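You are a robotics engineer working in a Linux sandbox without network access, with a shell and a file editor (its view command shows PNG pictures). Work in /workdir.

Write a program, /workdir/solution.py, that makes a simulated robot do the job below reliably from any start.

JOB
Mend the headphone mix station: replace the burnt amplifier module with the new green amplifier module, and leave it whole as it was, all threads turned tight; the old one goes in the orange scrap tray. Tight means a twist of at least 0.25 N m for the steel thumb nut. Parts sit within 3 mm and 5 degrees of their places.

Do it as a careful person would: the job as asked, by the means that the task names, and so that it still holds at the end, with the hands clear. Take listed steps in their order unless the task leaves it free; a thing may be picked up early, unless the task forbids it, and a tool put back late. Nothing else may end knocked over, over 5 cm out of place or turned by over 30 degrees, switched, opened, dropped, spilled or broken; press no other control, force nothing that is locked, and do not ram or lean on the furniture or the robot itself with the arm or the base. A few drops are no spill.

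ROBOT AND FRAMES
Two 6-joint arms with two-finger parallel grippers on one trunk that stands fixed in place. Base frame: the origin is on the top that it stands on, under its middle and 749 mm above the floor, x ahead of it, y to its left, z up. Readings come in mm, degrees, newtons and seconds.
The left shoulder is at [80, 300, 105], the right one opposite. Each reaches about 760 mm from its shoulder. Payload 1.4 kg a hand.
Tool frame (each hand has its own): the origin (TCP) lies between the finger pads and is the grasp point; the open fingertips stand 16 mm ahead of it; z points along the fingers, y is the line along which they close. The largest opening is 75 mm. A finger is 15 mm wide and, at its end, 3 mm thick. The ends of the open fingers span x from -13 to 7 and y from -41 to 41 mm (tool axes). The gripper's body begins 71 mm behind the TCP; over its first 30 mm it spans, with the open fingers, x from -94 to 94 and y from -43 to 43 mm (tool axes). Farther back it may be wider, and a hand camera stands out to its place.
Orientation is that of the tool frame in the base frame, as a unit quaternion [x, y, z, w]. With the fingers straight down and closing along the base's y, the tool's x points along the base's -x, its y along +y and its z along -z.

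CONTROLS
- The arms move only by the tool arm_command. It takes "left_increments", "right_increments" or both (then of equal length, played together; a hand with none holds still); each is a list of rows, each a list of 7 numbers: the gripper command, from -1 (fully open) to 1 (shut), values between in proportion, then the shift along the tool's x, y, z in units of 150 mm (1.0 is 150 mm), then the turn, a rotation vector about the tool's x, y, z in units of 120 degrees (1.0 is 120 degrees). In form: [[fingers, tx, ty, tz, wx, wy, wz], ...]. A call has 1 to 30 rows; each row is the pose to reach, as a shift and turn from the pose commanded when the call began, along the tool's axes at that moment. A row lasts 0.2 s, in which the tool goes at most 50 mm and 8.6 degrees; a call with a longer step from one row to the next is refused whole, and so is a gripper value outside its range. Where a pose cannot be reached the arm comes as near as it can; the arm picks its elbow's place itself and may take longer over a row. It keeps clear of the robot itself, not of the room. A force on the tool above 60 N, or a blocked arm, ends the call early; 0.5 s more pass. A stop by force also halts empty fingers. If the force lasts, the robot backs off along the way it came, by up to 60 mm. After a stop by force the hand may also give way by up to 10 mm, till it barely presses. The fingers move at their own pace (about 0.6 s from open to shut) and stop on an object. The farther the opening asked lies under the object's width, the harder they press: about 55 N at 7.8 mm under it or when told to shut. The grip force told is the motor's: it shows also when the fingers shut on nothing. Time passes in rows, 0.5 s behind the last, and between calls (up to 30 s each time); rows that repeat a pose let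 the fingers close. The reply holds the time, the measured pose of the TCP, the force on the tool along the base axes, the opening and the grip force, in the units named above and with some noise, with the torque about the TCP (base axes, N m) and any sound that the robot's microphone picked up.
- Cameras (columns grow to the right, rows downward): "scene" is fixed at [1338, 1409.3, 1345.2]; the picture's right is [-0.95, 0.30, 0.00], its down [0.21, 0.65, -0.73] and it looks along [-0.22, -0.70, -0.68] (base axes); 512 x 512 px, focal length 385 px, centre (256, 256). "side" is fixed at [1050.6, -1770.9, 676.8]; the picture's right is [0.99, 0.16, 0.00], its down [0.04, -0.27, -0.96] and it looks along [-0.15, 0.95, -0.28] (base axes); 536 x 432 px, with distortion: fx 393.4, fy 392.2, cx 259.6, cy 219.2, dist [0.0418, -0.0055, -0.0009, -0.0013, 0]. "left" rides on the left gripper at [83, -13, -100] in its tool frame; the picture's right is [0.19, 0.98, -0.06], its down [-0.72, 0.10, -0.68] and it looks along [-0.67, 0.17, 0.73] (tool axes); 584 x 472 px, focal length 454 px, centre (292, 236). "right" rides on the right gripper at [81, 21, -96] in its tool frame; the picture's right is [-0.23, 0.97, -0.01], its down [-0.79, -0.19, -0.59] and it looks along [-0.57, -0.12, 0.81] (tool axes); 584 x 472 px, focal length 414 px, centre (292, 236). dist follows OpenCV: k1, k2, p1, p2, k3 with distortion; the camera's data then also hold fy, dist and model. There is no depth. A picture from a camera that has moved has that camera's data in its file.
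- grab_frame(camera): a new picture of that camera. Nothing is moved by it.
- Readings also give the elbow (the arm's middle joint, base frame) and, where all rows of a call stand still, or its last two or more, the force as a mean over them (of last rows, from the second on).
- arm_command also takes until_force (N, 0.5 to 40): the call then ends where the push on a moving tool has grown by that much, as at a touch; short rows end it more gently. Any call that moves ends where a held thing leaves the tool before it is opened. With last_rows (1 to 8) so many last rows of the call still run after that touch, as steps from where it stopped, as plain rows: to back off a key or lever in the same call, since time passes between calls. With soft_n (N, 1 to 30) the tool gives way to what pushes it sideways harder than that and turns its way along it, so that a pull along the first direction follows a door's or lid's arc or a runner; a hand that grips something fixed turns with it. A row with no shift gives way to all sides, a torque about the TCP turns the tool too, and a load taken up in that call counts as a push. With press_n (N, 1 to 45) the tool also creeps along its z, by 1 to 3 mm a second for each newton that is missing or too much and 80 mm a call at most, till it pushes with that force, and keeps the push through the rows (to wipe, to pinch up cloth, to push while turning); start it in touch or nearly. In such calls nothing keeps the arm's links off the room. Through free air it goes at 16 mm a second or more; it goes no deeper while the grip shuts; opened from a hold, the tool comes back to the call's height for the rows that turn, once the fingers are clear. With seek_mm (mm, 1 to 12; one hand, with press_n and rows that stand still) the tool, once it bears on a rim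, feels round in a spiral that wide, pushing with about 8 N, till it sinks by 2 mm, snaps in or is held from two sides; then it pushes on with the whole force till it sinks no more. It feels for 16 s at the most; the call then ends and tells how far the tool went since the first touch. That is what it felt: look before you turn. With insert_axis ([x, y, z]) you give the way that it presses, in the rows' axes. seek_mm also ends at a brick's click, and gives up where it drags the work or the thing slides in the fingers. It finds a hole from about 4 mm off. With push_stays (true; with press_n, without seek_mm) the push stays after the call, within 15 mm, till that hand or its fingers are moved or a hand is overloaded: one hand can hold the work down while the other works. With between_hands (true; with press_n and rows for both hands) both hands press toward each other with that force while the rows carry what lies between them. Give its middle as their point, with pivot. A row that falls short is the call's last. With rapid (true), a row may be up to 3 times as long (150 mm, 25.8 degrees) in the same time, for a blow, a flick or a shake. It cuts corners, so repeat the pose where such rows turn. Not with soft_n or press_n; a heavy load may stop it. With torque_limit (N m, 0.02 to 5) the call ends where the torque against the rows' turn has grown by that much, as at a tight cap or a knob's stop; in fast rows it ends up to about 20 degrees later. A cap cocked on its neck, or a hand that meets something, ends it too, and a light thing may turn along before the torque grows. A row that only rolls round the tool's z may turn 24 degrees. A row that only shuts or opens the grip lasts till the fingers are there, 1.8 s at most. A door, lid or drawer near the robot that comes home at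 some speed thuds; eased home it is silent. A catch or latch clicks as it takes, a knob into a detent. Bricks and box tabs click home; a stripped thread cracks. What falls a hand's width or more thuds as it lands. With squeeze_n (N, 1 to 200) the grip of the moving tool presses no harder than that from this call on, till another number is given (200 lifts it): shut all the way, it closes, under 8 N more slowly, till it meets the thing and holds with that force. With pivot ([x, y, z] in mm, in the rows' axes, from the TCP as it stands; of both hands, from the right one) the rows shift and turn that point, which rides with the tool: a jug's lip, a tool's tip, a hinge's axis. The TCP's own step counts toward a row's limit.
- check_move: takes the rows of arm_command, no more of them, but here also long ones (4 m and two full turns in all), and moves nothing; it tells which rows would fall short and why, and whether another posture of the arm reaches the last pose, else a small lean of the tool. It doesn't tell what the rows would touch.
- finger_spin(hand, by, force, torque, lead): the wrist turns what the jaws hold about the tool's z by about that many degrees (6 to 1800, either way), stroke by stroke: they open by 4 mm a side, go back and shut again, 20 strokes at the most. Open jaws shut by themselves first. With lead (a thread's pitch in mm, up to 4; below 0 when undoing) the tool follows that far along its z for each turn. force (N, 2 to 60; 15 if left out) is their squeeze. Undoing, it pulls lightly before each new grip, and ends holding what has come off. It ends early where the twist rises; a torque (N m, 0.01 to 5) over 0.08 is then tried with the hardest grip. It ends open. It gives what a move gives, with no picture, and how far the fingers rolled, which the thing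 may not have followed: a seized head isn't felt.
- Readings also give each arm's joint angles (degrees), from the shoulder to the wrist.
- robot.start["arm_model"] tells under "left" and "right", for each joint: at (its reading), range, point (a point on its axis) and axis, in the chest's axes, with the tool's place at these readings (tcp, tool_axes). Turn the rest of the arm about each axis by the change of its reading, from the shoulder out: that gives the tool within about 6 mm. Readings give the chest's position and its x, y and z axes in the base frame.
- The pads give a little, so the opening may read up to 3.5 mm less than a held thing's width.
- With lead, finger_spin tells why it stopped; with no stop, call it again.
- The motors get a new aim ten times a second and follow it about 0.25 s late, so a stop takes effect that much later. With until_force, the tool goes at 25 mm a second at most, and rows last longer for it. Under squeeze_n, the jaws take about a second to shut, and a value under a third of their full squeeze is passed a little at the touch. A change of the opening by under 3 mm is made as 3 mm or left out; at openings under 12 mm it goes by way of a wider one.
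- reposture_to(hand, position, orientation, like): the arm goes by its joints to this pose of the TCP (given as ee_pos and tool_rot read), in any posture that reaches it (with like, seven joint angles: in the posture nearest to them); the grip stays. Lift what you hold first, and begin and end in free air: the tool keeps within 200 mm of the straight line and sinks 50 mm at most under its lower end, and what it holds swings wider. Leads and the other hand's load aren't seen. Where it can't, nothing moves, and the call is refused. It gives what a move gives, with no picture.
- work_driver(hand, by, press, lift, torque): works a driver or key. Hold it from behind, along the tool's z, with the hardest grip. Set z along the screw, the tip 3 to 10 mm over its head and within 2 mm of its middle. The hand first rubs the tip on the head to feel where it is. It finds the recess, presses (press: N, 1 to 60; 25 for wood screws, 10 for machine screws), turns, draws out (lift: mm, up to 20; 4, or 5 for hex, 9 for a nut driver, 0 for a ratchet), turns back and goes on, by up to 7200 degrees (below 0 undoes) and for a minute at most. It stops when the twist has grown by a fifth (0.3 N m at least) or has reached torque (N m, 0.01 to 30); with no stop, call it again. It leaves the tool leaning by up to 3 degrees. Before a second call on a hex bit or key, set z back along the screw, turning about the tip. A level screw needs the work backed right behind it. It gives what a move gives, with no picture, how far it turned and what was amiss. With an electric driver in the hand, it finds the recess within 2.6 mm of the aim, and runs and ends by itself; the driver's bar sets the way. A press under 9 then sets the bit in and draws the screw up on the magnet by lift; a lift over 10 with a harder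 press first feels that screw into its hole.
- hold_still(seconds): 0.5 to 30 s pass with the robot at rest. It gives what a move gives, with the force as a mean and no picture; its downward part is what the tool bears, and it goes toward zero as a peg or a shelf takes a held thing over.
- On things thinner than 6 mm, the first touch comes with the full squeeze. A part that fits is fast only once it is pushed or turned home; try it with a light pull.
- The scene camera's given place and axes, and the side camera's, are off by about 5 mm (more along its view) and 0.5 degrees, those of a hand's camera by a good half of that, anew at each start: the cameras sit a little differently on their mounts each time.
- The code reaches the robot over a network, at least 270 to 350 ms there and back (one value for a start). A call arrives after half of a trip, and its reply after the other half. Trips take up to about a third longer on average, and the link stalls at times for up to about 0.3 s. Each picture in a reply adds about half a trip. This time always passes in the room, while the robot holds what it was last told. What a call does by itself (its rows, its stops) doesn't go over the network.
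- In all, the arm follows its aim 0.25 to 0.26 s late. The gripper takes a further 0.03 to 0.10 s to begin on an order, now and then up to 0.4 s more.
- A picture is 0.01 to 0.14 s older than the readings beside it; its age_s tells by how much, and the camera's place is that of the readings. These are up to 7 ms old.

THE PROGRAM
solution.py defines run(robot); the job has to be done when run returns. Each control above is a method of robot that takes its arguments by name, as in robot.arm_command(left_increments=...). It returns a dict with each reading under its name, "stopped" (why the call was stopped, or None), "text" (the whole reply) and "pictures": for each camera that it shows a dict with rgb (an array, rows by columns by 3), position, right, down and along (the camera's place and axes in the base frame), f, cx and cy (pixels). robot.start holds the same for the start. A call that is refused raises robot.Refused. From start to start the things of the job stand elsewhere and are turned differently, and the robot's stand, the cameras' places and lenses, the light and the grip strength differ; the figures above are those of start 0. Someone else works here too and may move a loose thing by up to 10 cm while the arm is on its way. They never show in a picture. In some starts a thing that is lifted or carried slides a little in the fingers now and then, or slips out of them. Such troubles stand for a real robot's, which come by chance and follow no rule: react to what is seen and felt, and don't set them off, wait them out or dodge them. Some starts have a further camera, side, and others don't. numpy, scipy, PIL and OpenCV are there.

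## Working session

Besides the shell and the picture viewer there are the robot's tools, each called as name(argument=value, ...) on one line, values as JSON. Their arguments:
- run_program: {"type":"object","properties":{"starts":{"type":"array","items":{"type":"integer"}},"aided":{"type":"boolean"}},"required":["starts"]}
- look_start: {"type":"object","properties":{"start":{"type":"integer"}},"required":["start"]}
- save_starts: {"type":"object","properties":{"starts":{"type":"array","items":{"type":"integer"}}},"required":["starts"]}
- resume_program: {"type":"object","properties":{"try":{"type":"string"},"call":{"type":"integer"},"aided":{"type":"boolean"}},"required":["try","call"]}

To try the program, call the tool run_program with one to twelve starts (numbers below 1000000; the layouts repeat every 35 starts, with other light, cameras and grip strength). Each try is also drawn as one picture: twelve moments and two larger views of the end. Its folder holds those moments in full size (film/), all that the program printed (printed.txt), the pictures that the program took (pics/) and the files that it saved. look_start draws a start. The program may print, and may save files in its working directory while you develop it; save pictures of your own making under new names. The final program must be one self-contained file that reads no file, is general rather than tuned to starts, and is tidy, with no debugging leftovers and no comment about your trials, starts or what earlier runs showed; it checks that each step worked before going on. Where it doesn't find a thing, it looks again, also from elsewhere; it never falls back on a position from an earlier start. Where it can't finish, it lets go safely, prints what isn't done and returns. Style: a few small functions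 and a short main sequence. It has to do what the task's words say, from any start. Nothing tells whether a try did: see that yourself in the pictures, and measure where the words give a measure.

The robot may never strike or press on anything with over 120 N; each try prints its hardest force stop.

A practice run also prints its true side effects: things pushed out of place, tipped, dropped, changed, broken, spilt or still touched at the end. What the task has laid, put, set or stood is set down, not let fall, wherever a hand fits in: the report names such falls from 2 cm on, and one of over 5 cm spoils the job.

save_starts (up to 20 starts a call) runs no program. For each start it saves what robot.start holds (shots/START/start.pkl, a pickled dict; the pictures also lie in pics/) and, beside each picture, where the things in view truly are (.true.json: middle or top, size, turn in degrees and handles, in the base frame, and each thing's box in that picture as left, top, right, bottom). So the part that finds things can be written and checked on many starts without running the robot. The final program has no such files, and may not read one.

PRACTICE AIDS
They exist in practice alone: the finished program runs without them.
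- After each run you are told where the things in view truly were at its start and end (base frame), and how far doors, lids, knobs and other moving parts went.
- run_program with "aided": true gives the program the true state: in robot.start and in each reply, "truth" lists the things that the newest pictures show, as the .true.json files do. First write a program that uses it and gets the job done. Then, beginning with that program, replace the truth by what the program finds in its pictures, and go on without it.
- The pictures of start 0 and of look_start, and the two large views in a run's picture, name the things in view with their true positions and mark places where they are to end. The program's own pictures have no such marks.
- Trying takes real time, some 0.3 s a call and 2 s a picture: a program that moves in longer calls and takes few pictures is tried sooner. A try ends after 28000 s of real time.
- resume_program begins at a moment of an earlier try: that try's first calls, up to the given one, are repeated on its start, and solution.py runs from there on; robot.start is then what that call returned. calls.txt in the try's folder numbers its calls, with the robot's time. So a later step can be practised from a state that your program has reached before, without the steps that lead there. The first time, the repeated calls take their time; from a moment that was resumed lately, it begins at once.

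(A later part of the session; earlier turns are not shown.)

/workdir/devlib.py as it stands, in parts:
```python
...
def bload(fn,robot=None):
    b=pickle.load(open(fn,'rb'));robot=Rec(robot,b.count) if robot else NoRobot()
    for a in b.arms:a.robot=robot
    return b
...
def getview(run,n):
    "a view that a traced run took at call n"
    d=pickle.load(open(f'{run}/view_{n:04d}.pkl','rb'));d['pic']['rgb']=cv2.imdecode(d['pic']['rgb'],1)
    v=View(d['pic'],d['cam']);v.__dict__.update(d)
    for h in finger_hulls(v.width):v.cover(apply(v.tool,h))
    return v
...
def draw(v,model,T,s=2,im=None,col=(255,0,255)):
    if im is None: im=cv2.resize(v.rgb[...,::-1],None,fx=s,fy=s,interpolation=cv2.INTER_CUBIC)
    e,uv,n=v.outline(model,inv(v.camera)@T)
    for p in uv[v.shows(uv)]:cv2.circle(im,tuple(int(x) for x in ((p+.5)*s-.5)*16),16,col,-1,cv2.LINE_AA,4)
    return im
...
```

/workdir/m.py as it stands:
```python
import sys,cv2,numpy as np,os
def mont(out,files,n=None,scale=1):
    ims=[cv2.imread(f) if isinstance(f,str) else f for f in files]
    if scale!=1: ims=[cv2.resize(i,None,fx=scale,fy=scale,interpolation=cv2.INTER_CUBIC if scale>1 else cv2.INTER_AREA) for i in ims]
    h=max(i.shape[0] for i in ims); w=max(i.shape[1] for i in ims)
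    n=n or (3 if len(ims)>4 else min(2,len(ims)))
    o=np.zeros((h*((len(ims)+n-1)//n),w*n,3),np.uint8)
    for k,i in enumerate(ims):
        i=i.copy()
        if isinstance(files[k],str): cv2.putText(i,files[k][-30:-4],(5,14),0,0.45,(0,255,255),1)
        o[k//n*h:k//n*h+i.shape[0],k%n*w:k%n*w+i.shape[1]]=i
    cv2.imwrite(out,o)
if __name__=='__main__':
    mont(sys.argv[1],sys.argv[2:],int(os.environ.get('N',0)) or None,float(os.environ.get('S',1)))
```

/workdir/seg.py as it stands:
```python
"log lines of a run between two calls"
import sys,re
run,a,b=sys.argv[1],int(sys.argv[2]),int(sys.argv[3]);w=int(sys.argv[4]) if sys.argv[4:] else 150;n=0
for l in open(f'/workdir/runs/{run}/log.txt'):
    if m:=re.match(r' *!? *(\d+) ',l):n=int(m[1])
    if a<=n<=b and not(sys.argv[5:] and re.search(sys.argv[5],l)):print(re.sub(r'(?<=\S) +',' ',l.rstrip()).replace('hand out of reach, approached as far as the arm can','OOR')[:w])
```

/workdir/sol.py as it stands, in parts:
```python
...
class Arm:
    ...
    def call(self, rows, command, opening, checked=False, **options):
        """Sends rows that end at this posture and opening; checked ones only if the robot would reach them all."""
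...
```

run_program(starts=[44,96,119,48])

```text
start 44: the program ran to its end; ended at 3161 s after 1747 calls; force stops 0; side effects: none; picture: runs/049_start44/film.png
truly, at the start (base frame, mm): mix station case middle [279.0, -213.0, 22.0], turned -74.0 degrees; mix station faceplate middle [279.0, -213.0, 44.0], turned -74.0 degrees; green amplifier module middle [37.0, -467.0, 13.0], turned 90.0 degrees; steel thumb nut middle [288.0, -121.0, 43.0], turned -74.0 degrees; steel thumb nut middle [336.0, -286.0, 43.0], turned -74.0 degrees; red level knob middle [225.0, -141.0, 48.0], turned -74.0 degrees; yellow level knob middle [237.0, -181.0, 48.0], turned -74.0 degrees; green level knob middle [248.0, -222.0, 48.0], turned -74.0 degrees; blue level knob middle [260.0, -262.0, 48.0], turned -74.0 degrees; white level knob middle [272.0, -302.0, 48.0], turned -74.0 degrees; orange scrap tray top [172.0, -488.0, 6.0], turned -87.0 degrees; care kit leaflet middle [581.0, 270.0, 227.0], turned -85.0 degrees; pink polishing cloth middle [239.0, 356.0, 11.0], its own corners [[219.0, 466.0, -6.0], [244.0, 374.0, -7.0], [333.0, 306.0, -7.0], [143.0, 333.0, -7.0]], 32% lying open; mix station leaflet middle [621.0, -178.0, 227.0], turned -85.0 degrees; orange scrap tray middle [172.0, -488.0, 13.0], turned -87.0 degrees; grey spares board middle [130.0, -492.0, 1.0], turned -86.0 degrees
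truly, at the end (base frame, mm): mix station case middle [281.0, -214.0, 22.0], turned -74.0 degrees; mix station faceplate middle [282.0, -213.0, 44.0], turned -74.0 degrees; green amplifier module middle [304.0, -206.0, 19.0], turned -75.0 degrees; steel thumb nut middle [291.0, -122.0, 43.0], turned 116.0 degrees; steel thumb nut middle [337.0, -287.0, 43.0], turned 43.0 degrees; red level knob middle [228.0, -141.0, 48.0], turned -74.0 degrees; yellow level knob middle [239.0, -182.0, 48.0], turned -77.0 degrees; green level knob middle [250.0, -222.0, 48.0], turned -77.0 degrees; blue level knob middle [262.0, -263.0, 48.0], turned -75.0 degrees; white level knob middle [273.0, -303.0, 48.0], turned -74.0 degrees; burnt amplifier module middle [172.0, -488.0, 18.0], turned 123.0 degrees; orange scrap tray top [172.0, -488.0, 6.0], turned -87.0 degrees; pink polishing cloth middle [255.0, 345.0, 10.0], its own corners [[317.0, 450.0, 26.0], [246.0, 374.0, -5.0], [326.0, 270.0, -7.0], [160.0, 353.0, -7.0]], 33% lying open; orange scrap tray middle [172.0, -488.0, 13.0], turned -87.0 degrees; grey spares board middle [130.0, -492.0, 1.0], turned -86.0 degrees; care kit leaflet middle [589.0, 265.0, 227.0], turned -86.0 degrees

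start 96: the program ran to its end; ended at 1410 s after 822 calls; force stops 0; side effects: none; picture: runs/049_start96/film.png
truly, at the start (base frame, mm): mix station case middle [343.0, -46.0, 27.0], turned 23.0 degrees; mix station faceplate middle [343.0, -46.0, 50.0], turned 23.0 degrees; green amplifier module middle [394.0, 331.0, 19.0], turned -6.0 degrees; steel thumb nut middle [251.0, -48.0, 49.0], turned 23.0 degrees; steel thumb nut middle [409.0, 19.0, 49.0], turned 23.0 degrees; red level knob middle [278.0, -108.0, 54.0], turned 23.0 degrees; yellow level knob middle [317.0, -92.0, 54.0], turned 23.0 degrees; green level knob middle [355.0, -76.0, 54.0], turned 23.0 degrees; blue level knob middle [394.0, -59.0, 54.0], turned 23.0 degrees; white level knob middle [433.0, -43.0, 54.0], turned 23.0 degrees; orange scrap tray top [279.0, 329.0, 11.0], turned 87.0 degrees; grey spares board middle [319.0, 281.0, 6.0], turned 90.0 degrees; orange scrap tray middle [279.0, 329.0, 18.0], turned 87.0 degrees; white fan box inner wall middle [390.0, 272.0, -167.0], turned to 0.0 degrees (shut 90.0, open 0.0); brown goods board middle [292.0, 503.0, -164.0], turned 83.0 degrees; blue album cassette middle [288.0, -288.0, -265.0], turned 178.0 degrees
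truly, at the end (base frame, mm): mix station case middle [343.0, -46.0, 27.0], turned 23.0 degrees; mix station faceplate middle [222.0, 77.0, 10.0], turned 26.0 degrees; green amplifier module middle [394.0, 331.0, 19.0], turned -6.0 degrees; steel thumb nut middle [119.0, -101.0, 6.0], turned -62.0 degrees; steel thumb nut middle [422.0, 115.0, 6.0], turned 3.0 degrees; red level knob middle [345.0, -257.0, 9.0], turned -23.0 degrees; yellow level knob middle [213.0, -181.0, 9.0], turned 85.0 degrees; green level knob middle [352.0, -170.0, 9.0], turned 48.0 degrees; blue level knob middle [287.0, -213.0, 9.0], turned 92.0 degrees; white level knob middle [337.0, -326.0, 9.0], turned 60.0 degrees; burnt amplifier module middle [373.0, 413.0, 10.0], turned 38.0 degrees; orange scrap tray top [279.0, 329.0, 11.0], turned 87.0 degrees; orange scrap tray middle [279.0, 329.0, 18.0], turned 87.0 degrees; grey spares board middle [319.0, 281.0, 6.0], turned 90.0 degrees; yellow kids t-shirt middle [100.0, 571.0, 30.0], its own corners (two of the hem, then the upper outer ends) [[179.0, 572.0, 0.0], [107.0, 567.0, 0.0], [56.0, 672.0, -1.0], [152.0, 492.0, -1.0]], the middle of its top edge [18.0, 597.0, 3.0], 20% lying open; white fan box inner wall middle [390.0, 272.0, -167.0], turned to 0.0 degrees (shut 90.0, open 0.0)
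truly, parts that move: white fan box inner wall turns from 90 (shut) to 0 (open) degrees: 0 at the start, 0 to 0 on the way, 0 at the end
FAILED 9 put the burnt module in the scrap tray the scrap tray is not where it was

start 119: the program ran to its end; ended at 2036 s after 1175 calls; force stops 0; side effects: care leaflet was pushed out of place; picture: runs/049_start119/film.png
truly, at the start (base frame, mm): mix station case middle [403.0, -17.0, 21.0], turned 55.0 degrees; mix station faceplate middle [403.0, -17.0, 43.0], turned 55.0 degrees; green amplifier module middle [423.0, 359.0, 13.0], turned -134.0 degrees; steel thumb nut middle [325.0, -67.0, 42.0], turned 55.0 degrees; steel thumb nut middle [425.0, 73.0, 42.0], turned 55.0 degrees; red level knob middle [380.0, -104.0, 47.0], turned 55.0 degrees; yellow level knob middle [404.0, -70.0, 47.0], turned 55.0 degrees; green level knob middle [429.0, -36.0, 47.0], turned 55.0 degrees; blue level knob middle [453.0, -1.0, 47.0], turned 55.0 degrees; white level knob middle [477.0, 33.0, 47.0], turned 55.0 degrees; orange scrap tray top [270.0, 219.0, 5.0], turned -142.0 degrees; orange scrap tray middle [270.0, 219.0, 12.0], turned -142.0 degrees; grey spares board middle [355.0, 294.0, 0.0], turned 104.0 degrees; white fan box front wall middle [337.0, 286.0, -174.0], turned to -0.0 degrees (shut 90.0, open 0.0); white fan box middle [246.0, 282.0, -174.0], turned 93.0 degrees; white fan box wall top middle [363.0, 287.0, -174.0], turned to 0.0 degrees (shut 90.0, open 0.0)
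truly, at the end (base frame, mm): mix station case middle [402.0, -16.0, 21.0], turned 57.0 degrees; mix station faceplate middle [402.0, -15.0, 43.0], turned 57.0 degrees; green amplifier module middle [382.0, -3.0, 17.0], turned 58.0 degrees; steel thumb nut middle [326.0, -69.0, 42.0], turned -154.0 degrees; steel thumb nut middle [420.0, 75.0, 42.0], turned 73.0 degrees; red level knob middle [383.0, -103.0, 47.0], turned 56.0 degrees; yellow level knob middle [406.0, -68.0, 47.0], turned 55.0 degrees; green level knob middle [429.0, -33.0, 47.0], turned 55.0 degrees; blue level knob middle [452.0, 2.0, 47.0], turned 57.0 degrees; white level knob middle [475.0, 37.0, 47.0], turned 57.0 degrees; burnt amplifier module middle [273.0, 220.0, 17.0], turned 128.0 degrees; orange scrap tray top [270.0, 219.0, 5.0], turned -142.0 degrees; orange scrap tray middle [270.0, 219.0, 12.0], turned -142.0 degrees; grey spares board middle [355.0, 294.0, 0.0], turned 104.0 degrees; pink polishing cloth middle [195.0, -557.0, 10.0], its own corners [[210.0, -669.0, -7.0], [189.0, -576.0, -8.0], [103.0, -503.0, -8.0], [292.0, -538.0, -8.0]], 32% lying open; yellow kids t-shirt middle [73.0, 560.0, 23.0], its own corners (two of the hem, then the upper outer ends) [[152.0, 568.0, -7.0], [80.0, 556.0, -7.0], [20.0, 656.0, -7.0], [131.0, 486.0, -7.0]], the middle of its top edge [-11.0, 578.0, -3.0], 20% lying open
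truly, parts that move: white fan box front wall turns from 90 (shut) to 0 (open) degrees: -0 at the start, -0 to -0 on the way, -0 at the end; white fan box wall top turns from 90 (shut) to 0 (open) degrees: 0 at the start, 0 to 0 on the way, 0 at the end; white fan box right side turns from 90 (shut) to 0 (open) degrees: -0 at the start, -0 to -0 on the way, -0 at the end; white fan box inner wall turns from 90 (shut) to 0 (open) degrees: 0 at the start, 0 to 0 on the way, 0 at the end; white fan box right front ear turns from 90 (shut) to 0 (open) degrees: -0 at the start, -0 to -0 on the way, -0 at the end

start 48: the program ran to its end; ended at 1791 s after 1054 calls; force stops 0; side effects: none; picture: runs/049_start48/film.png
truly, at the start (base frame, mm): mix station case middle [169.0, 25.0, 22.0], turned 93.0 degrees; mix station faceplate middle [169.0, 25.0, 45.0], turned 93.0 degrees; green amplifier module middle [332.0, 313.0, 14.0], turned 40.0 degrees; steel thumb nut middle [140.0, -63.0, 44.0], turned 93.0 degrees; steel thumb nut middle [131.0, 109.0, 44.0], turned 93.0 degrees; red level knob middle [206.0, -58.0, 49.0], turned 93.0 degrees; yellow level knob middle [203.0, -16.0, 49.0], turned 93.0 degrees; green level knob middle [201.0, 26.0, 49.0], turned 93.0 degrees; blue level knob middle [199.0, 68.0, 49.0], turned 93.0 degrees; white level knob middle [197.0, 110.0, 49.0], turned 93.0 degrees; orange scrap tray top [255.0, 286.0, 6.0], turned 17.0 degrees; grey spares board middle [287.0, 277.0, 1.0], turned 69.0 degrees; orange scrap tray middle [255.0, 286.0, 13.0], turned 17.0 degrees
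truly, at the end (base frame, mm): mix station case middle [166.0, 31.0, 22.0], turned 90.0 degrees; mix station faceplate middle [165.0, 31.0, 45.0], turned 90.0 degrees; green amplifier module middle [142.0, 31.0, 18.0], turned 90.0 degrees; steel thumb nut middle [132.0, -55.0, 44.0], turned -132.0 degrees; steel thumb nut middle [131.0, 117.0, 44.0], turned -83.0 degrees; red level knob middle [198.0, -53.0, 49.0], turned 89.0 degrees; yellow level knob middle [198.0, -11.0, 49.0], turned 90.0 degrees; green level knob middle [198.0, 31.0, 49.0], turned 89.0 degrees; blue level knob middle [198.0, 73.0, 49.0], turned 90.0 degrees; white level knob middle [197.0, 115.0, 49.0], turned 90.0 degrees; burnt amplifier module middle [255.0, 286.0, 18.0], turned -164.0 degrees; orange scrap tray top [255.0, 286.0, 6.0], turned 17.0 degrees; orange scrap tray middle [255.0, 286.0, 13.0], turned 17.0 degrees; grey spares board middle [287.0, 277.0, 1.0], turned 69.0 degrees; yellow kids t-shirt middle [34.0, 575.0, 25.0], its own corners (two of the hem, then the upper outer ends) [[113.0, 573.0, -6.0], [41.0, 570.0, -6.0], [-7.0, 677.0, -6.0], [82.0, 494.0, -6.0]], the middle of its top edge [-47.0, 604.0, -2.0], 20% lying open; pink polishing cloth middle [12.0, -549.0, 11.0], its own corners [[12.0, -661.0, -6.0], [3.0, -566.0, -6.0], [-73.0, -483.0, -6.0], [110.0, -542.0, -6.0]], 32% lying open
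```

```bash
cd /workdir && python sm.py 049
```

```text
### 049_start119 
0: 274s @0 | 1: 66s @119 | 2: 55s @161 | 3: 51s @199 | 4: 55s @235 | 5: 62s @274 | 6: 204s @315 | 7: 241s @418 | 8: 39s @539 | 9: 174s @567 X616 the burnt module is not where it was; | 10: 68s td2 @671 l-0.60 s[0.45 1.02] | 11: 78s td1 @725 | 12: 202s td1 @789 !871 T s[-0.95 -3.4 ] | 13: 235s td1 @879 !993 T s[-1.02 -3.61] | 14: 48s td1 @1001 s[0.2 2.18] | 15: 47s td1 @1038 s[0.22 0.87] | 16: 49s td1 @1071 s[-0.36 -0.45] | 17: 36s td1 @1112 s[-0.26 -0.38] | 18: 42s td1 @1140 s[-0.06 -1.91]
### 049_start44 
0: 192s @0 | 1: 70s @95 | 2: 66s @139 | 3: 60s @183 | 4: 59s @225 | 5: 61s @265 | 6: 366s @307 !393 stopped in row 1 (right hand): the held thing left the tool; the commande; X393 the right arm was stopped: stopped in row 1 (right hand): the held thi; X422 the left thumb nut is on its seat; !440 stopped in row 8 (right hand): the held thing left the tool; the commande; X440 the left thumb nut has fallen off; X470 the left thumb nut is on its seat; !488 stopped in row 8 (right hand): the held thing left the tool; the commande; | 7: 190s @503 | 8: 40s @600 | 9: 139s @627 X663 the scrap tray is not where it was; | 10: 53s td1 @716 s[ 0.85 -0.06] | 11: 220s td2 @753 X800 the faceplate does not sit right; X829 the station is nowhere to be seen; X849 the station is not where it was; | 12: 895s td1 @910 X918 the left thumb nut is not where it was; X944 the right arm is held up; !1028 the left forearm leant on something, up to 9 N']; !1031 the left forearm leant on something, up to 23 N']; X1066 the left thumb nut is nowhere to be seen; X1113 no hand can turn the left thumb nut; !1154 stopped in row 10 (right hand): the held thing left the tool; the command; X1161 the left thumb nut is not in the fingers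; ... | 13: 217s td1 @1322 !1407 T s[-1.38 14.13] | 14: 41s td1 @1422 s[-0.6 -0.32] | 15: 53s td1 @1455 s[-0.58 -2.59] | 16: 266s td1 @1495 X1503 the green knob is not where it was; X1533 the green knob is not where it was; X1567 the green knob is not where it was; s[-0.28 -2.18] | 17: 45s td1 @1638 s[-1.26 0.03] | 18: 106s td1 @1672 X1712 the white knob is not in its place; X1728 the white knob is on its seat; s[-2.51 -2.54]
### 049_start48 
0: 198s @0 | 1: 75s @97 | 2: 55s @140 | 3: 61s @178 | 4: 53s @218 | 5: 53s @256 | 6: 185s @293 | 7: 192s @388 | 8: 38s @486 | 9: 74s @511 | 10: 50s td1 @557 s[ 0.32 -0.18] | 11: 93s td1 @601 !614 stopped in row 6 (left hand): the held thing left the tool; the commanded; X614 the left arm was stopped: stopped in row 6 (left hand): the held thing; | 12: 213s td1 @666 !756 T s[ 0.69 -1.29] | 13: 222s td1 @764 !866 T s[-0.01 -6.73] | 14: 44s td1 @874 s[ 0.64 -2.15] | 15: 46s td1 @908 s[0.7 1.45] | 16: 50s td1 @945 s[-0.19 -1.07] | 17: 40s td1 @986 s[ 0.36 -0.72] | 18: 40s td1 @1018 s[-0.2 -0.62]
### 049_start96 FAILED 9 put the burnt module in the scrap tray the scrap tray is not where it was
0: 216s @0 | 1: 61s @105 | 2: 59s @144 | 3: 57s @184 | 4: 59s @222 | 5: 57s @262 | 6: 184s @299 | 7: 273s @389 !493 stopped in row 5 (left hand): the held thing left the tool; the commanded; X493 the left arm was stopped: stopped in row 5 (left hand): the held thing; | 8: 36s @542 | 9: 399s @569 X625 the burnt module is not where it was; X652 the burnt module is not where it was; X679 the burnt module is not where it was; X706 the burnt module is not where it was; X738 the burnt module is not where it was; X766 the burnt module is not where it was; X804 the scrap tray is not where it was;
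```

```bash
cd /workdir && python seg.py 049_start96 590 680 210 | head -70; cat lm.py lv.py
```

```text
  590 push left 26 [-76.74 22.69 111.5 9.3 -43.79 -2.6 ] 0 0 15.80 = F[ 1.5 0.8 26.6] w0.0 (-77.6 3.0 -28.6 y-83.9 t48.0)
  591 push right -7 [ 39.94 25.18 92.83 62.24 0.88 105.69] = F[-1.9 -0.3 -9.6] w29.1 seat[-0.83 -1.61 1.42 0.36 -0.26 -0.78]
  592 push right -10 [ 39.94 25.18 92.83 62.24 0.88 105.69] = F[ -1.3 -0.3 -11.2] w29.1 seat[-0.75 -1.78 1.82 0.46 -0.22 -0.87]
  593 push right -13 [ 39.94 25.18 92.83 62.24 0.88 105.69] = F[ -0.7 0. -14.5] w29.1 seat[-0.69 -2.14 2.12 0.44 -0.22 -0.9 ]
  594 push right -16 [ 39.94 25.18 92.83 62.24 0.88 105.69] = F[ -0.5 1.4 -16.8] w29.1 seat[-0.72 -2.22 2.62 0.48 -0.23 -0.93]
   ! 595 ['heard: pop']
  595 push right -19 [ 39.94 25.18 92.83 62.24 0.88 105.69] = F[ 1.8 0. -6.8] w29.1 seat[-0.87 -2.21 6.68 0.56 -0.22 -0.87]
  598 push left 0 [-76.74 22.69 111.5 9.3 -43.79 -2.6 ] 0 0 15.80 = F[ 0.2 -1.2 -0.2] w0.0 (-66.4 0.7 -12.7 y-82.3 t52.2)
  601 check_hand right = M0.95/41 (327.8 -16.8 56.8 y23.2 t1.2) [ -0.11 -0.65 28.31 -1.21 -0.01 -89.57] w29.1
  601 sight right 0.76/265 [-0.3 -0.42 -0.06 -0.09 -0.03 0.04] moved [-0.07 -0.05 0. ]
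 601 t1053 > fetch burnt module
  601 t1053 > pick_up burnt module
  601 pick_up burnt module = right
  601 t1053 > park right
   601 plan_spot right burnt module (-0.1 -0.7 28.3 y-178.9 t178.9) = (413.6 -147.8 0.2 y90.5 t0.0) 237.58
   608 check_hand right = M0.98/42 (412.4 -146.2 38.5 y90.6 t0.1) [ -0.11 -0.65 28.31 -1.21 -0.01 -89.57] w29.1
   608 t1070 > set_down right (413.6 -147.8 0.2 y90.5 t0.0)
    610 t1072 > let_go right
  614 t1077 > pick_up burnt module
   614 plan_pick burnt module = left (0.0 7.8 28.8 y-90.0 t135.0)
   614 t1077 > take left burnt module (0.0 7.8 28.8 y-90.0 t135.0)
     620 track burnt module (412.9 -146.8 0.5 y90.6 t0.1) = M0.95/40 (412.7 -146.8 1.4 y90.9 t0.5)
    620 locate burnt module = True (412.7 -146.8 1.4 y90.9 t0.5)
     625 track burnt module (412.7 -146.8 1.4 y90.9 t0.5) = M0.70/42 (411.9 -147.4 2.3 y91.6 t2.2)
     625 detect_near burnt module (412.7 -146.8 1.4 y90.9 t0.5) = M0.00/0 -
    625 locate burnt module = False (412.7 -146.8 1.4 y90.9 t0.5)
    625 x take: the burnt module is not where it was
   625 x pick_up: the burnt module is not where it was
  625 x fetch: the burnt module is not where it was
 625 x scrap: the burnt module is not where it was
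625 t1093 > recover
 631 t1100 > find_station
  636 sight right 0.80/351 [-0.8 -0.19 -1.7 0.11 0.29 0.13] moved [ 0.08 -0.19 0.08]
636 t1111 > scrap burnt module
 636 t1111 > fetch burnt module
  636 t1111 > pick_up burnt module
   636 t1111 > find burnt module
     639 track burnt module (412.7 -146.8 1.4 y90.9 t0.5) = M0.96/65 (414.2 -147.3 -0.7 y90.1 t1.3)
     639 detect_near burnt module (412.7 -146.8 1.4 y90.9 t0.5) = M0.96/65 (414.3 -147.2 -0.7 y90.1 t1.3)
     639 track burnt module (414.2 -147.3 -0.7 y90.1 t1.3) = M0.96/65 (414.3 -147.3 -0.7 y90.1 t1.3)
     639 track burnt module (414.3 -147.2 -0.7 y90.1 t1.3) = M0.96/65 (414.3 -147.3 -0.7 y90.1 t1.3)
     642 track burnt module (412.7 -146.8 1.4 y90.9 t0.5) = M0.84/57 (410.0 -144.9 1.3 y91.7 t4.2)
     642 detect_near burnt module (412.7 -146.8 1.4 y90.9 t0.5) = M0.85/58 (410.2 -145.6 1.2 y-179.3 t4.3)
     642 track burnt module (414.2 -147.3 -0.7 y90.1 t1.3) = M0.96/65 (414.3 -147.3 -0.7 y90.1 t1.3)
     642 track burnt module (414.2 -147.3 -0.7 y90.1 t1.3) = M0.84/57 (410.0 -144.9 1.3 y-178.3 t4.3)
     642 track burnt module (414.3 -147.2 -0.7 y90.1 t1.3) = M0.96/65 (414.3 -147.3 -0.7 y90.1 t1.3)
     642 track burnt module (414.3 -147.2 -0.7 y90.1 t1.3) = M0.84/57 (410.0 -144.9 1.3 y-178.3 t4.3)
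     642 track burnt module (410.0 -144.9 1.3 y91.7 t4.2) = M0.96/65 (414.3 -147.2 -0.8 y90.1 t1.3)
     642 track burnt module (410.0 -144.9 1.3 y91.7 t4.2) = M0.84/57 (410.0 -144.9 1.3 y91.7 t4.3)
     642 track burnt module (410.2 -145.6 1.2 y-179.3 t4.3) = M0.96/65 (414.3 -147.2 -0.7 y90.1 t1.3)
     642 track burnt module (410.2 -145.6 1.2 y-179.3 t4.3) = M0.82/56 (410.0 -144.9 1.3 y-178.3 t4.3)
    642 confirm burnt module (412.7 -146.8 1.4 y90.9 t0.5) = True cpu2
   642 plan_pick burnt module = left (0.0 7.8 28.8 y-90.0 t135.0)
   642 t1120 > take left burnt module (0.0 7.8 28.8 y-90.0 t135.0)
     648 track burnt module (414.3 -147.3 -0.7 y90.1 t1.3) = M0.95/37 (413.4 -146.7 1.3 y90.8 t0.3)
    648 locate burnt module = True (413.4 -146.7 1.3 y90.8 t0.3)
     652 track burnt module (413.4 -146.7 1.3 y90.8 t0.3) = M0.68/46 (412.4 -146.6 1.3 y3.7 t0.8)
     652 detect_near burnt module (413.4 -146.7 1.3 y90.8 t0.3) = M0.00/0 -
    652 locate burnt module = False (413.4 -146.7 1.3 y90.8 t0.3)
    652 x take: the burnt module is not where it was
   652 x pick_up: the burnt module is not where it was
  652 x fetch: the burnt module is not where it was
 652 x scrap: the burnt module is not where it was
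652 t1136 > recover
 658 t1143 > find_station
  663 sight right 0.78/353 [ 0.04 1.55 -0.13 0.23 0.01 -0.03] moved [ 0. 0.09 -0.02]
663 t1153 > scrap burnt module
 663 t1153 > fetch burnt module
  663 t1153 > pick_up burnt module
   663 t1153 > find burnt module
"lm.py run:call ...: montage of views from several runs, with the expected station drawn"
from devlib import *
from m import mont
ims=[];b=bload('runs/047_start9/ck01.pkl')
for a in sys.argv[1:]:
    if ':' in a:run,a=a.split(':')
    v=getview('runs/'+run,int(a))
    for p in b.parts:p.seated,p.T=v.parts[p.name]
    im=draw(v,(b.plate if b.plate.seated else b.case).edges,v.S,1);cv2.putText(im,f'{run[9:]}:{a} {v.side}',(5,28),0,.8,(0,255,255),2);ims.append(im)
k=1 if len(ims)<2 else 2 if len(ims)<5 else 3 if len(ims)<10 else 4
mont('v/m1.png',ims,k,min(1,2.4/k))
"montage of a traced run's views: lv.py run [calls...]"
from devlib import *
from m import mont
import glob
run='runs/'+sys.argv[1];ns=[int(x) for x in sys.argv[2:]] or sorted(int(f[-8:-4]) for f in glob.glob(run+'/view_*.pkl'))
ims=[]
for n in ns:
    v=getview(run,n);im=v.rgb[...,::-1].copy();cv2.putText(im,f'{n} {v.side}',(5,28),0,1,(0,255,255),2);ims.append(im)
k=1 if len(ims)<2 else 2 if len(ims)<5 else 3 if len(ims)<10 else 4 if len(ims)<17 else 6
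mont('v/m1.png',ims,k,min(1,2.6/k))
```

```bash
cd /workdir && cat > lm.py <<'EOF'
"lm.py run:call[/part] ...: montage of views from several runs, with the expected part (default station) drawn"
from devlib import *
from m import mont
ims=[];b=bload('runs/047_start9/ck01.pkl');name=None
for a in sys.argv[1:]:
    if ':' in a:run,a=a.split(':')
    if '/' in a:a,name=a.split('/')
    v=getview('runs/'+run,int(a))
    for p in b.parts:p.seated,p.T=v.parts[p.name]
    p=next(p for p in b.parts if name in p.name) if name else None
    im=draw(v,p.edges,p.T,1) if p else draw(v,(b.plate if b.plate.seated else b.case).edges,v.S,1)
    cv2.putText(im,f'{run[9:]}:{a} {v.side}',(5,28),0,.8,(0,255,255),2);ims.append(im)
k=1 if len(ims)<2 else 2 if len(ims)<5 else 3 if len(ims)<10 else 4
mont('v/m1.png',ims,k,min(1,2.4/k))
EOF
python seg.py 049_start96 780 806 170 'track|detect_near' | tail -22; python seg.py 049_start96 804 804 170 | head -3;  python seg.py 049_start44 655 680 170 | head -30;python lm.py 049_start96:625/burnt 804/tray 049_start119:616/burnt 049_start44:663/tray
```

```text
    783 confirm burnt module (413.1 -146.5 1.4 y1.4 t1.4) = True cpu2
   783 plan_pick burnt module = left (0.0 7.8 28.8 y-90.0 t135.0)
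   783 t1352 > take left burnt module (0.0 7.8 28.8 y-90.0 t135.0)
    789 locate burnt module = True (413.1 -146.9 1.8 y91.0 t0.7)
    793 locate burnt module = True (411.8 -147.3 1.6 y91.4 t0.9)
    796 check_hand left = M0.74/23 (413.9 -150.6 1.9 y91.4 t2.1) [ 0.25 6.74 27.31 -34.89 -35.19 -84.79] w29.0
   799 check_hand left = M0.94/29 (413.0 -148.3 35.7 y91.3 t2.2) [ 0.22 6.04 27.31 -34.16 -35.41 -85.02] w29.0
  799 pick_up burnt module = left cpu3
 799 fetch burnt module = left cpu3
 802 locate scrap tray = True (258.4 343.6 11.4 y-1.3 t0.6)
 804 locate scrap tray = False (258.4 343.6 11.4 y-1.3 t0.6)
 804 x scrap: the scrap tray is not where it was
804 t1386 > recover
  804 track scrap tray (258.4 343.6 11.4 y-1.3 t0.6) = M0.66/52 (265.6 333.7 5.5 y-1.2 t0.9)
  804 detect_near scrap tray (258.4 343.6 11.4 y-1.3 t0.6) = M0.00/0 -
 804 locate scrap tray = False (258.4 343.6 11.4 y-1.3 t0.6)
  656 check_hand right = M0.98/43 (306.4 -211.1 46.3 y-75.1 t0.6) [ 0.07 0.38 27.85 -1.56 1.99 90.47] w28.9
  656 sight right 0.92/145 [ 0.25 -0.9 0.46 -0.05 0.01 0. ] moved [ 0.07 -0.06 0. ]
 656 t1149 > fetch burnt module
  656 t1149 > pick_up burnt module
  656 pick_up burnt module = right
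 656 fetch burnt module = right
  663 track scrap tray (169.7 -491.7 4.6 y1.1 t0.4) = M0.65/45 (161.9 -491.3 11.8 y1.4 t0.9)
  663 detect_near scrap tray (169.7 -491.7 4.6 y1.1 t0.4) = M0.64/44 (161.9 -491.3 11.8 y1.4 t0.8)
 663 locate scrap tray = False (169.7 -491.7 4.6 y1.1 t0.4)
 663 x scrap: the scrap tray is not where it was
663 t1164 > recover
 665 t1167 > park right
  665 plan_spot right burnt module (0.1 0.4 27.8 y76.3 t177.7) = (78.0 -639.3 -4.2 y-81.1 t0.0) 299.35
  668 check_hand right = M0.80/35 (78.3 -638.2 33.6 y-81.0 t0.3) [ 0.07 0.38 27.85 -1.56 1.99 90.47] w28.9
  668 t1170 > set_down right (78.0 -639.3 -4.2 y-81.1 t0.0)
   670 t1173 > let_go right
 674 t1178 > find_station
  679 sight left 0.89/396 [ 0.54 1.64 0.14 -0.17 -0.41 -0.08] moved [-0.03 0.11 -0.05]
679 t1188 > scrap burnt module
 679 t1188 > find scrap tray
```

View /workdir/v/m1.png

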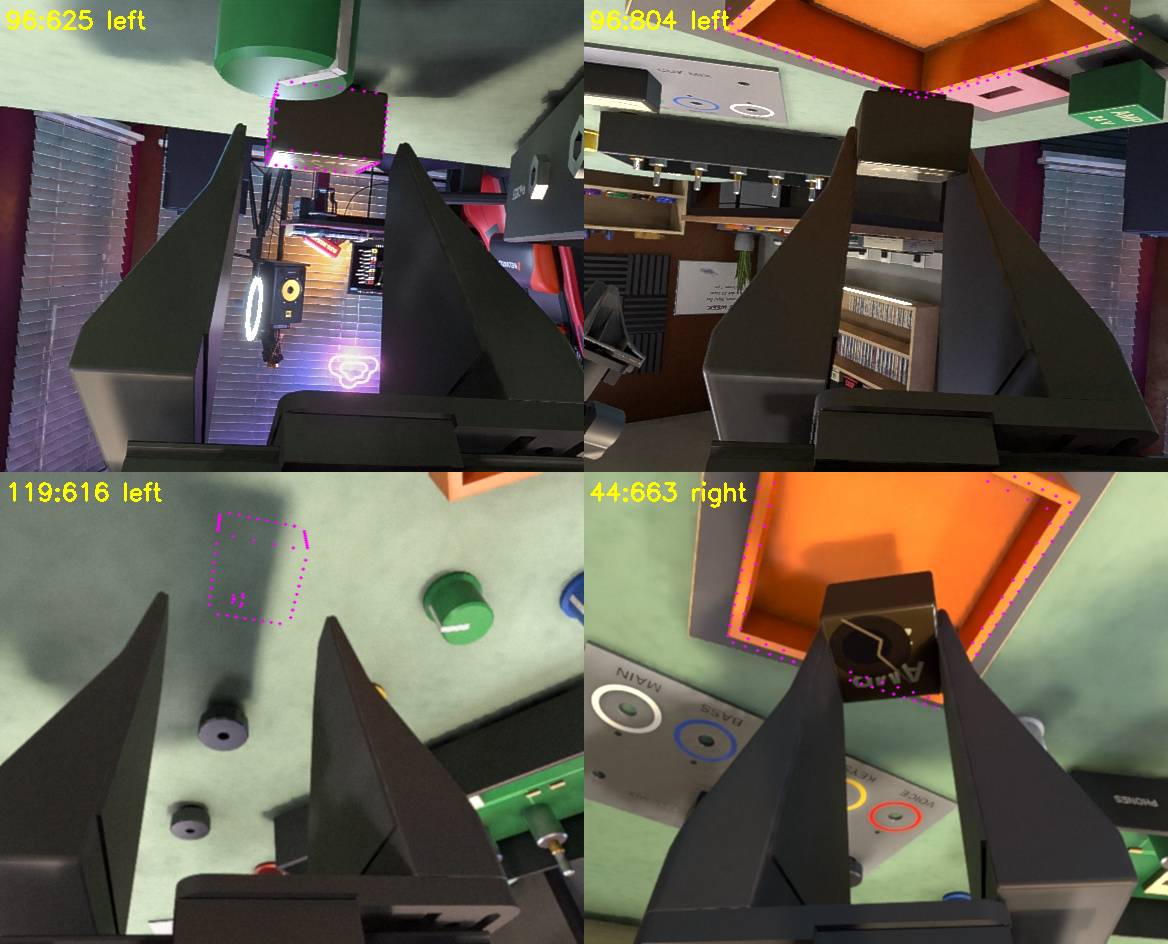

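```bash
cd /workdir && python seg.py 049_start44 380 503 190 'track|detect_near|sight' | head -90
```

```text
 380 push right 0 [ 46.97 4.69 114.3 61.31 1.52 -93.8 ] = F[2. 1.3 0.8] w24.5 seat[ 1.13 0.43 4.73 0.13 0.16 -150.22]
 381 stroke right left thumb nut 215 5 23 = F[ 1.5 -0.3 0.5] w36.7 seat[-1.81 0.04 5.16 -0.07 0.15 0.28] j6 0.45
 384 stroke right left thumb nut 5 215 14 = F[2.5 3. 1. ] w24.5 seat[ 0.79 0.25 4.87 -0.26 -0.07 -150.88] j6 -0.86
 385 push right -4 [ 46.87 4.93 114. 61.57 1.31 -93.21] = F[ 1.7 -1.9 -4.4] w24.5 seat[ 1.5 -0.85 5.66 -0.06 -0.34 -150.95]
 386 push right 0 [ 46.87 4.93 114. 61.57 1.31 -93.21] = F[-1. -0.8 -0.1] w24.5 seat[ 0.9 -0.23 5.08 -0.22 -0.2 -150.96]
 387 stroke right left thumb nut 215 5 23 = F[3.8 2.4 0.8] w36.4 seat[-1.38 -0.25 5.34 -0.14 0.29 0.37] j6 0.72
 390 stroke right left thumb nut 5 215 14 = F[3.2 3.1 2.4] w23.5 seat[ -0.13 -0.19 6.03 -0.92 0. -150.38] j6 -0.22
 391 push right -4 [ 46.69 4.62 114.07 61.65 0.8 -93.71] = F[-0.1 -0.8 -3.7] w23.5 seat[ 0.51 -1.17 10.47 -0.76 -0.15 -150.45]
 392 push right -7 [ 46.69 4.62 114.07 61.65 0.8 -93.71] = F[ 0.4 0. -1.5] w23.8 seat[ 0.62 -0.48 15.89 -0.72 0.87 -150.4 ]
   ! 393 ['stopped in row 1 (right hand): the held thing left the tool; the commanded pose is now the measured one']
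 393 x unscrew: the right arm was stopped: stopped in row 1 (right hand): the held thing left the tool; the commanded pose is now the measured one
393 t693 > recover
 396 t697 > find_station
  397 anchor right = False [ 0.07 -0.12 0.01 -0.05 -0.01 0.08]
  400 anchor left = False [ 0.19 0.39 -0.23 0.08 0.05 0.49]
403 t712 > pick_up left thumb nut
 403 t712 > find left thumb nut
  411 confirm left thumb nut (296.2 -127.6 -4.3 y134.0 t1.5) = False
  411 t727 > search left thumb nut (296.2 -127.6 -4.3 y134.0 t1.5)
   422 confirm left thumb nut (294.0 -125.8 44.8 y10.0 t1.3) = True
  422 x find: the left thumb nut is on its seat
 422 x pick_up: the left thumb nut is on its seat
422 t749 > recover
 425 t754 > find_station
428 t758 > unscrew left thumb nut
 428 plan_turning left thumb nut left right 0 -12 12 = right 0 355 565
 428 t758 > take right left thumb nut (0.0 0.0 20.5 y0.0 t180.0)
  439 check_hand right = M0.95/39 (295.9 -127.0 44.2 y-75.1 t0.2) [-0.19 0.09 18.44 0.1 0.12 19.87] w24.5
   ! 440 ['stopped in row 8 (right hand): the held thing left the tool; the commanded pose is now the measured one']
 440 stroke right left thumb nut 380 565 14 = F[ 0.4 -0.6 -0.2] w17.3 seat[-1.62 20.3 5.23 3.77 -3.01 75.55] j6 0.00
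 440 x unscrew: the left thumb nut has fallen off
440 t779 > recover
 445 t784 > find_station
  446 anchor right = False [ 0.06 -0.07 0.01 0.03 -0.07 -0.06]
  449 anchor left = False [-0.22 0.25 -0.17 0.46 -0.15 -0.18]
452 t795 > pick_up left thumb nut
 452 t795 > find left thumb nut
  458 confirm left thumb nut (295.5 -126.1 -4.0 y-75.1 t0.0) = False
  458 t806 > search left thumb nut (295.5 -126.1 -4.0 y-75.1 t0.0)
   470 confirm left thumb nut (295.4 -127.0 43.3 y170.0 t0.7) = True cpu2
  470 x find: the left thumb nut is on its seat
 470 x pick_up: the left thumb nut is on its seat
470 t828 > recover
 473 t833 > find_station
476 t837 > unscrew left thumb nut
 476 plan_turning left thumb nut left right 0 -12 12 = right 0 15 225
 476 t837 > take right left thumb nut (0.0 0.0 20.5 y0.0 t180.0)
  487 check_hand right = M0.43/22 (291.4 -126.4 46.7 y-74.5 t13.4) [-0.43 -0.77 20.54 -0.03 -0.18 60.32] w24.8
   ! 488 ['stopped in row 8 (right hand): the held thing left the tool; the commanded pose is now the measured one']
 488 stroke right left thumb nut 60 225 14 = F[ 0.3 0.9 -0.5] w18.0 seat[-14.18 16.88 2.06 4.76 0.43 74.71] j6 0.00
 489 push right -4 [ 41.57 15.13 101.9 59.58 -0.24 -19.29] = F[ 0.9 0.2 -1.9] w18.0 seat[-12.61 13.92 6.58 3.93 0.6 74.69]
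 490 push right -7 [ 41.57 15.13 101.9 59.58 -0.24 -19.29] = F[-0.3 -1.8 -2.3] w18.0 seat[-12.32 13.23 11.32 4.16 0.5 74.72]
 492 check_hand right = M0.19/13 (294.8 -128.2 55.3 y0.0 t12.2) [-0.43 -0.77 20.54 -0.03 -0.18 60.32] w18.0
492 unscrew left thumb nut = M0.19/13 (294.8 -128.2 55.3 y0.0 t12.2)
492 t860 > pick_up left thumb nut
492 pick_up left thumb nut = right
492 t860 > park right
 492 plan_spot right left thumb nut (-0.4 -0.8 20.5 y-22.0 t179.8) = (307.4 -17.3 -4.2 y12.8 t0.0) 294.98
 493 anchor right = False [ 0.01 0.16 -0.16 0.09 0.02 0.03]
 496 check_hand right = M0.15/8 (300.7 -9.9 7.5 y12.9 t12.4) [-0.43 -0.77 20.54 -0.03 -0.18 60.32] w18.0
 496 t865 > set_down right (307.4 -17.3 -4.2 y12.8 t0.0)
  499 t869 > let_go right
== 7 take off the right thumb nut
503 t874 > unscrew right thumb nut
 503 t874 > loosen right thumb nut
  503 plan_hold right thumb nut = right (-0.0 0.0 20.5 y-15.0 t180.0) (-84.5 13.0 15.7 y33.4 t138.4) 66.44 cpu6
  503 t874 > take right right thumb nut (-0.0 0.0 20.5 y-15.0 t180.0)
```

```bash
cd /workdir && cat jl.py; python jl.py 049_start44 436 441 1; python jl.py 049_start44 486 489 1; python lm.py 049_start44:439/left 487 492 496
```

```text
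"jl.py run first last: joint log"
import sys,numpy as np
f=lambda v:' '.join('%5.1f'%x for x in v)
for l in open(f'/workdir/runs/{sys.argv[1]}/joints.txt'):
    w=l.split()
    if int(sys.argv[2])<=int(w[0])<=int(sys.argv[3]):
        v=np.array(w[4:],float);q0,c0,g,c,q,l0,l1=v[:42].reshape(7,6)
        print(w[0],w[1][0],w[2][:6].ljust(6),'want',f(g-q0),'| err',f(q-g),'| c-q',f(c-q),*(('| lag',f(l0),f(l1)) if len(sys.argv)>4 else ()))
436 r straig want   0.2   0.8   3.1  -4.2   0.1   0.0 | err  -0.0   0.2  -0.3   0.2  -0.0   0.1 | c-q   0.3   0.5   0.7  -0.8   0.4  -0.1 | lag   0.0   0.1  -0.1  -0.0  -0.1  -0.1   0.2   0.6   0.6   0.6   0.5   0.4
440 r g/stro want   6.6   8.5 -10.8  -1.8   1.8 -69.0 | err   0.0   0.0   0.0   0.0   0.0   0.0 | c-q   0.0   0.0   0.0   0.0   0.0   0.0 | lag   0.0   0.0  -0.0  -0.1  -0.1  -0.1   0.2   0.6   0.6   0.6   0.5   0.4
441 l recove want  -0.2  -0.0  -0.0   0.2   0.0  -0.0 | err   0.0   0.0   0.0   0.0   0.0   0.0 | c-q  -0.2   0.3  -0.1   0.3  -0.2  -0.2 | lag  -0.3   0.3  -0.2   0.4  -0.2  -0.2   0.2   0.8   0.5   0.4   0.5   0.4
488 r g/stro want   9.2   2.5  -3.4  -3.7  -1.1 -65.6 | err   0.0   0.0   0.0   0.0   0.0   0.0 | c-q   0.0   0.0   0.0   0.0   0.0   0.0 | lag  -0.0   0.2  -0.2  -0.0  -0.1   0.0   0.2   0.6   0.6   0.6   0.4   0.3
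489 r g/push want  -0.0  -0.1  -0.8   1.7   0.0  -0.0 | err   0.0   0.0   0.0   0.0   0.0   0.0 | c-q   0.1  -1.0  -0.5  -0.2   0.1   0.1 | lag  -0.0   0.2  -0.2  -0.0  -0.1   0.0   0.2   0.6   0.6   0.6   0.4   0.3
```

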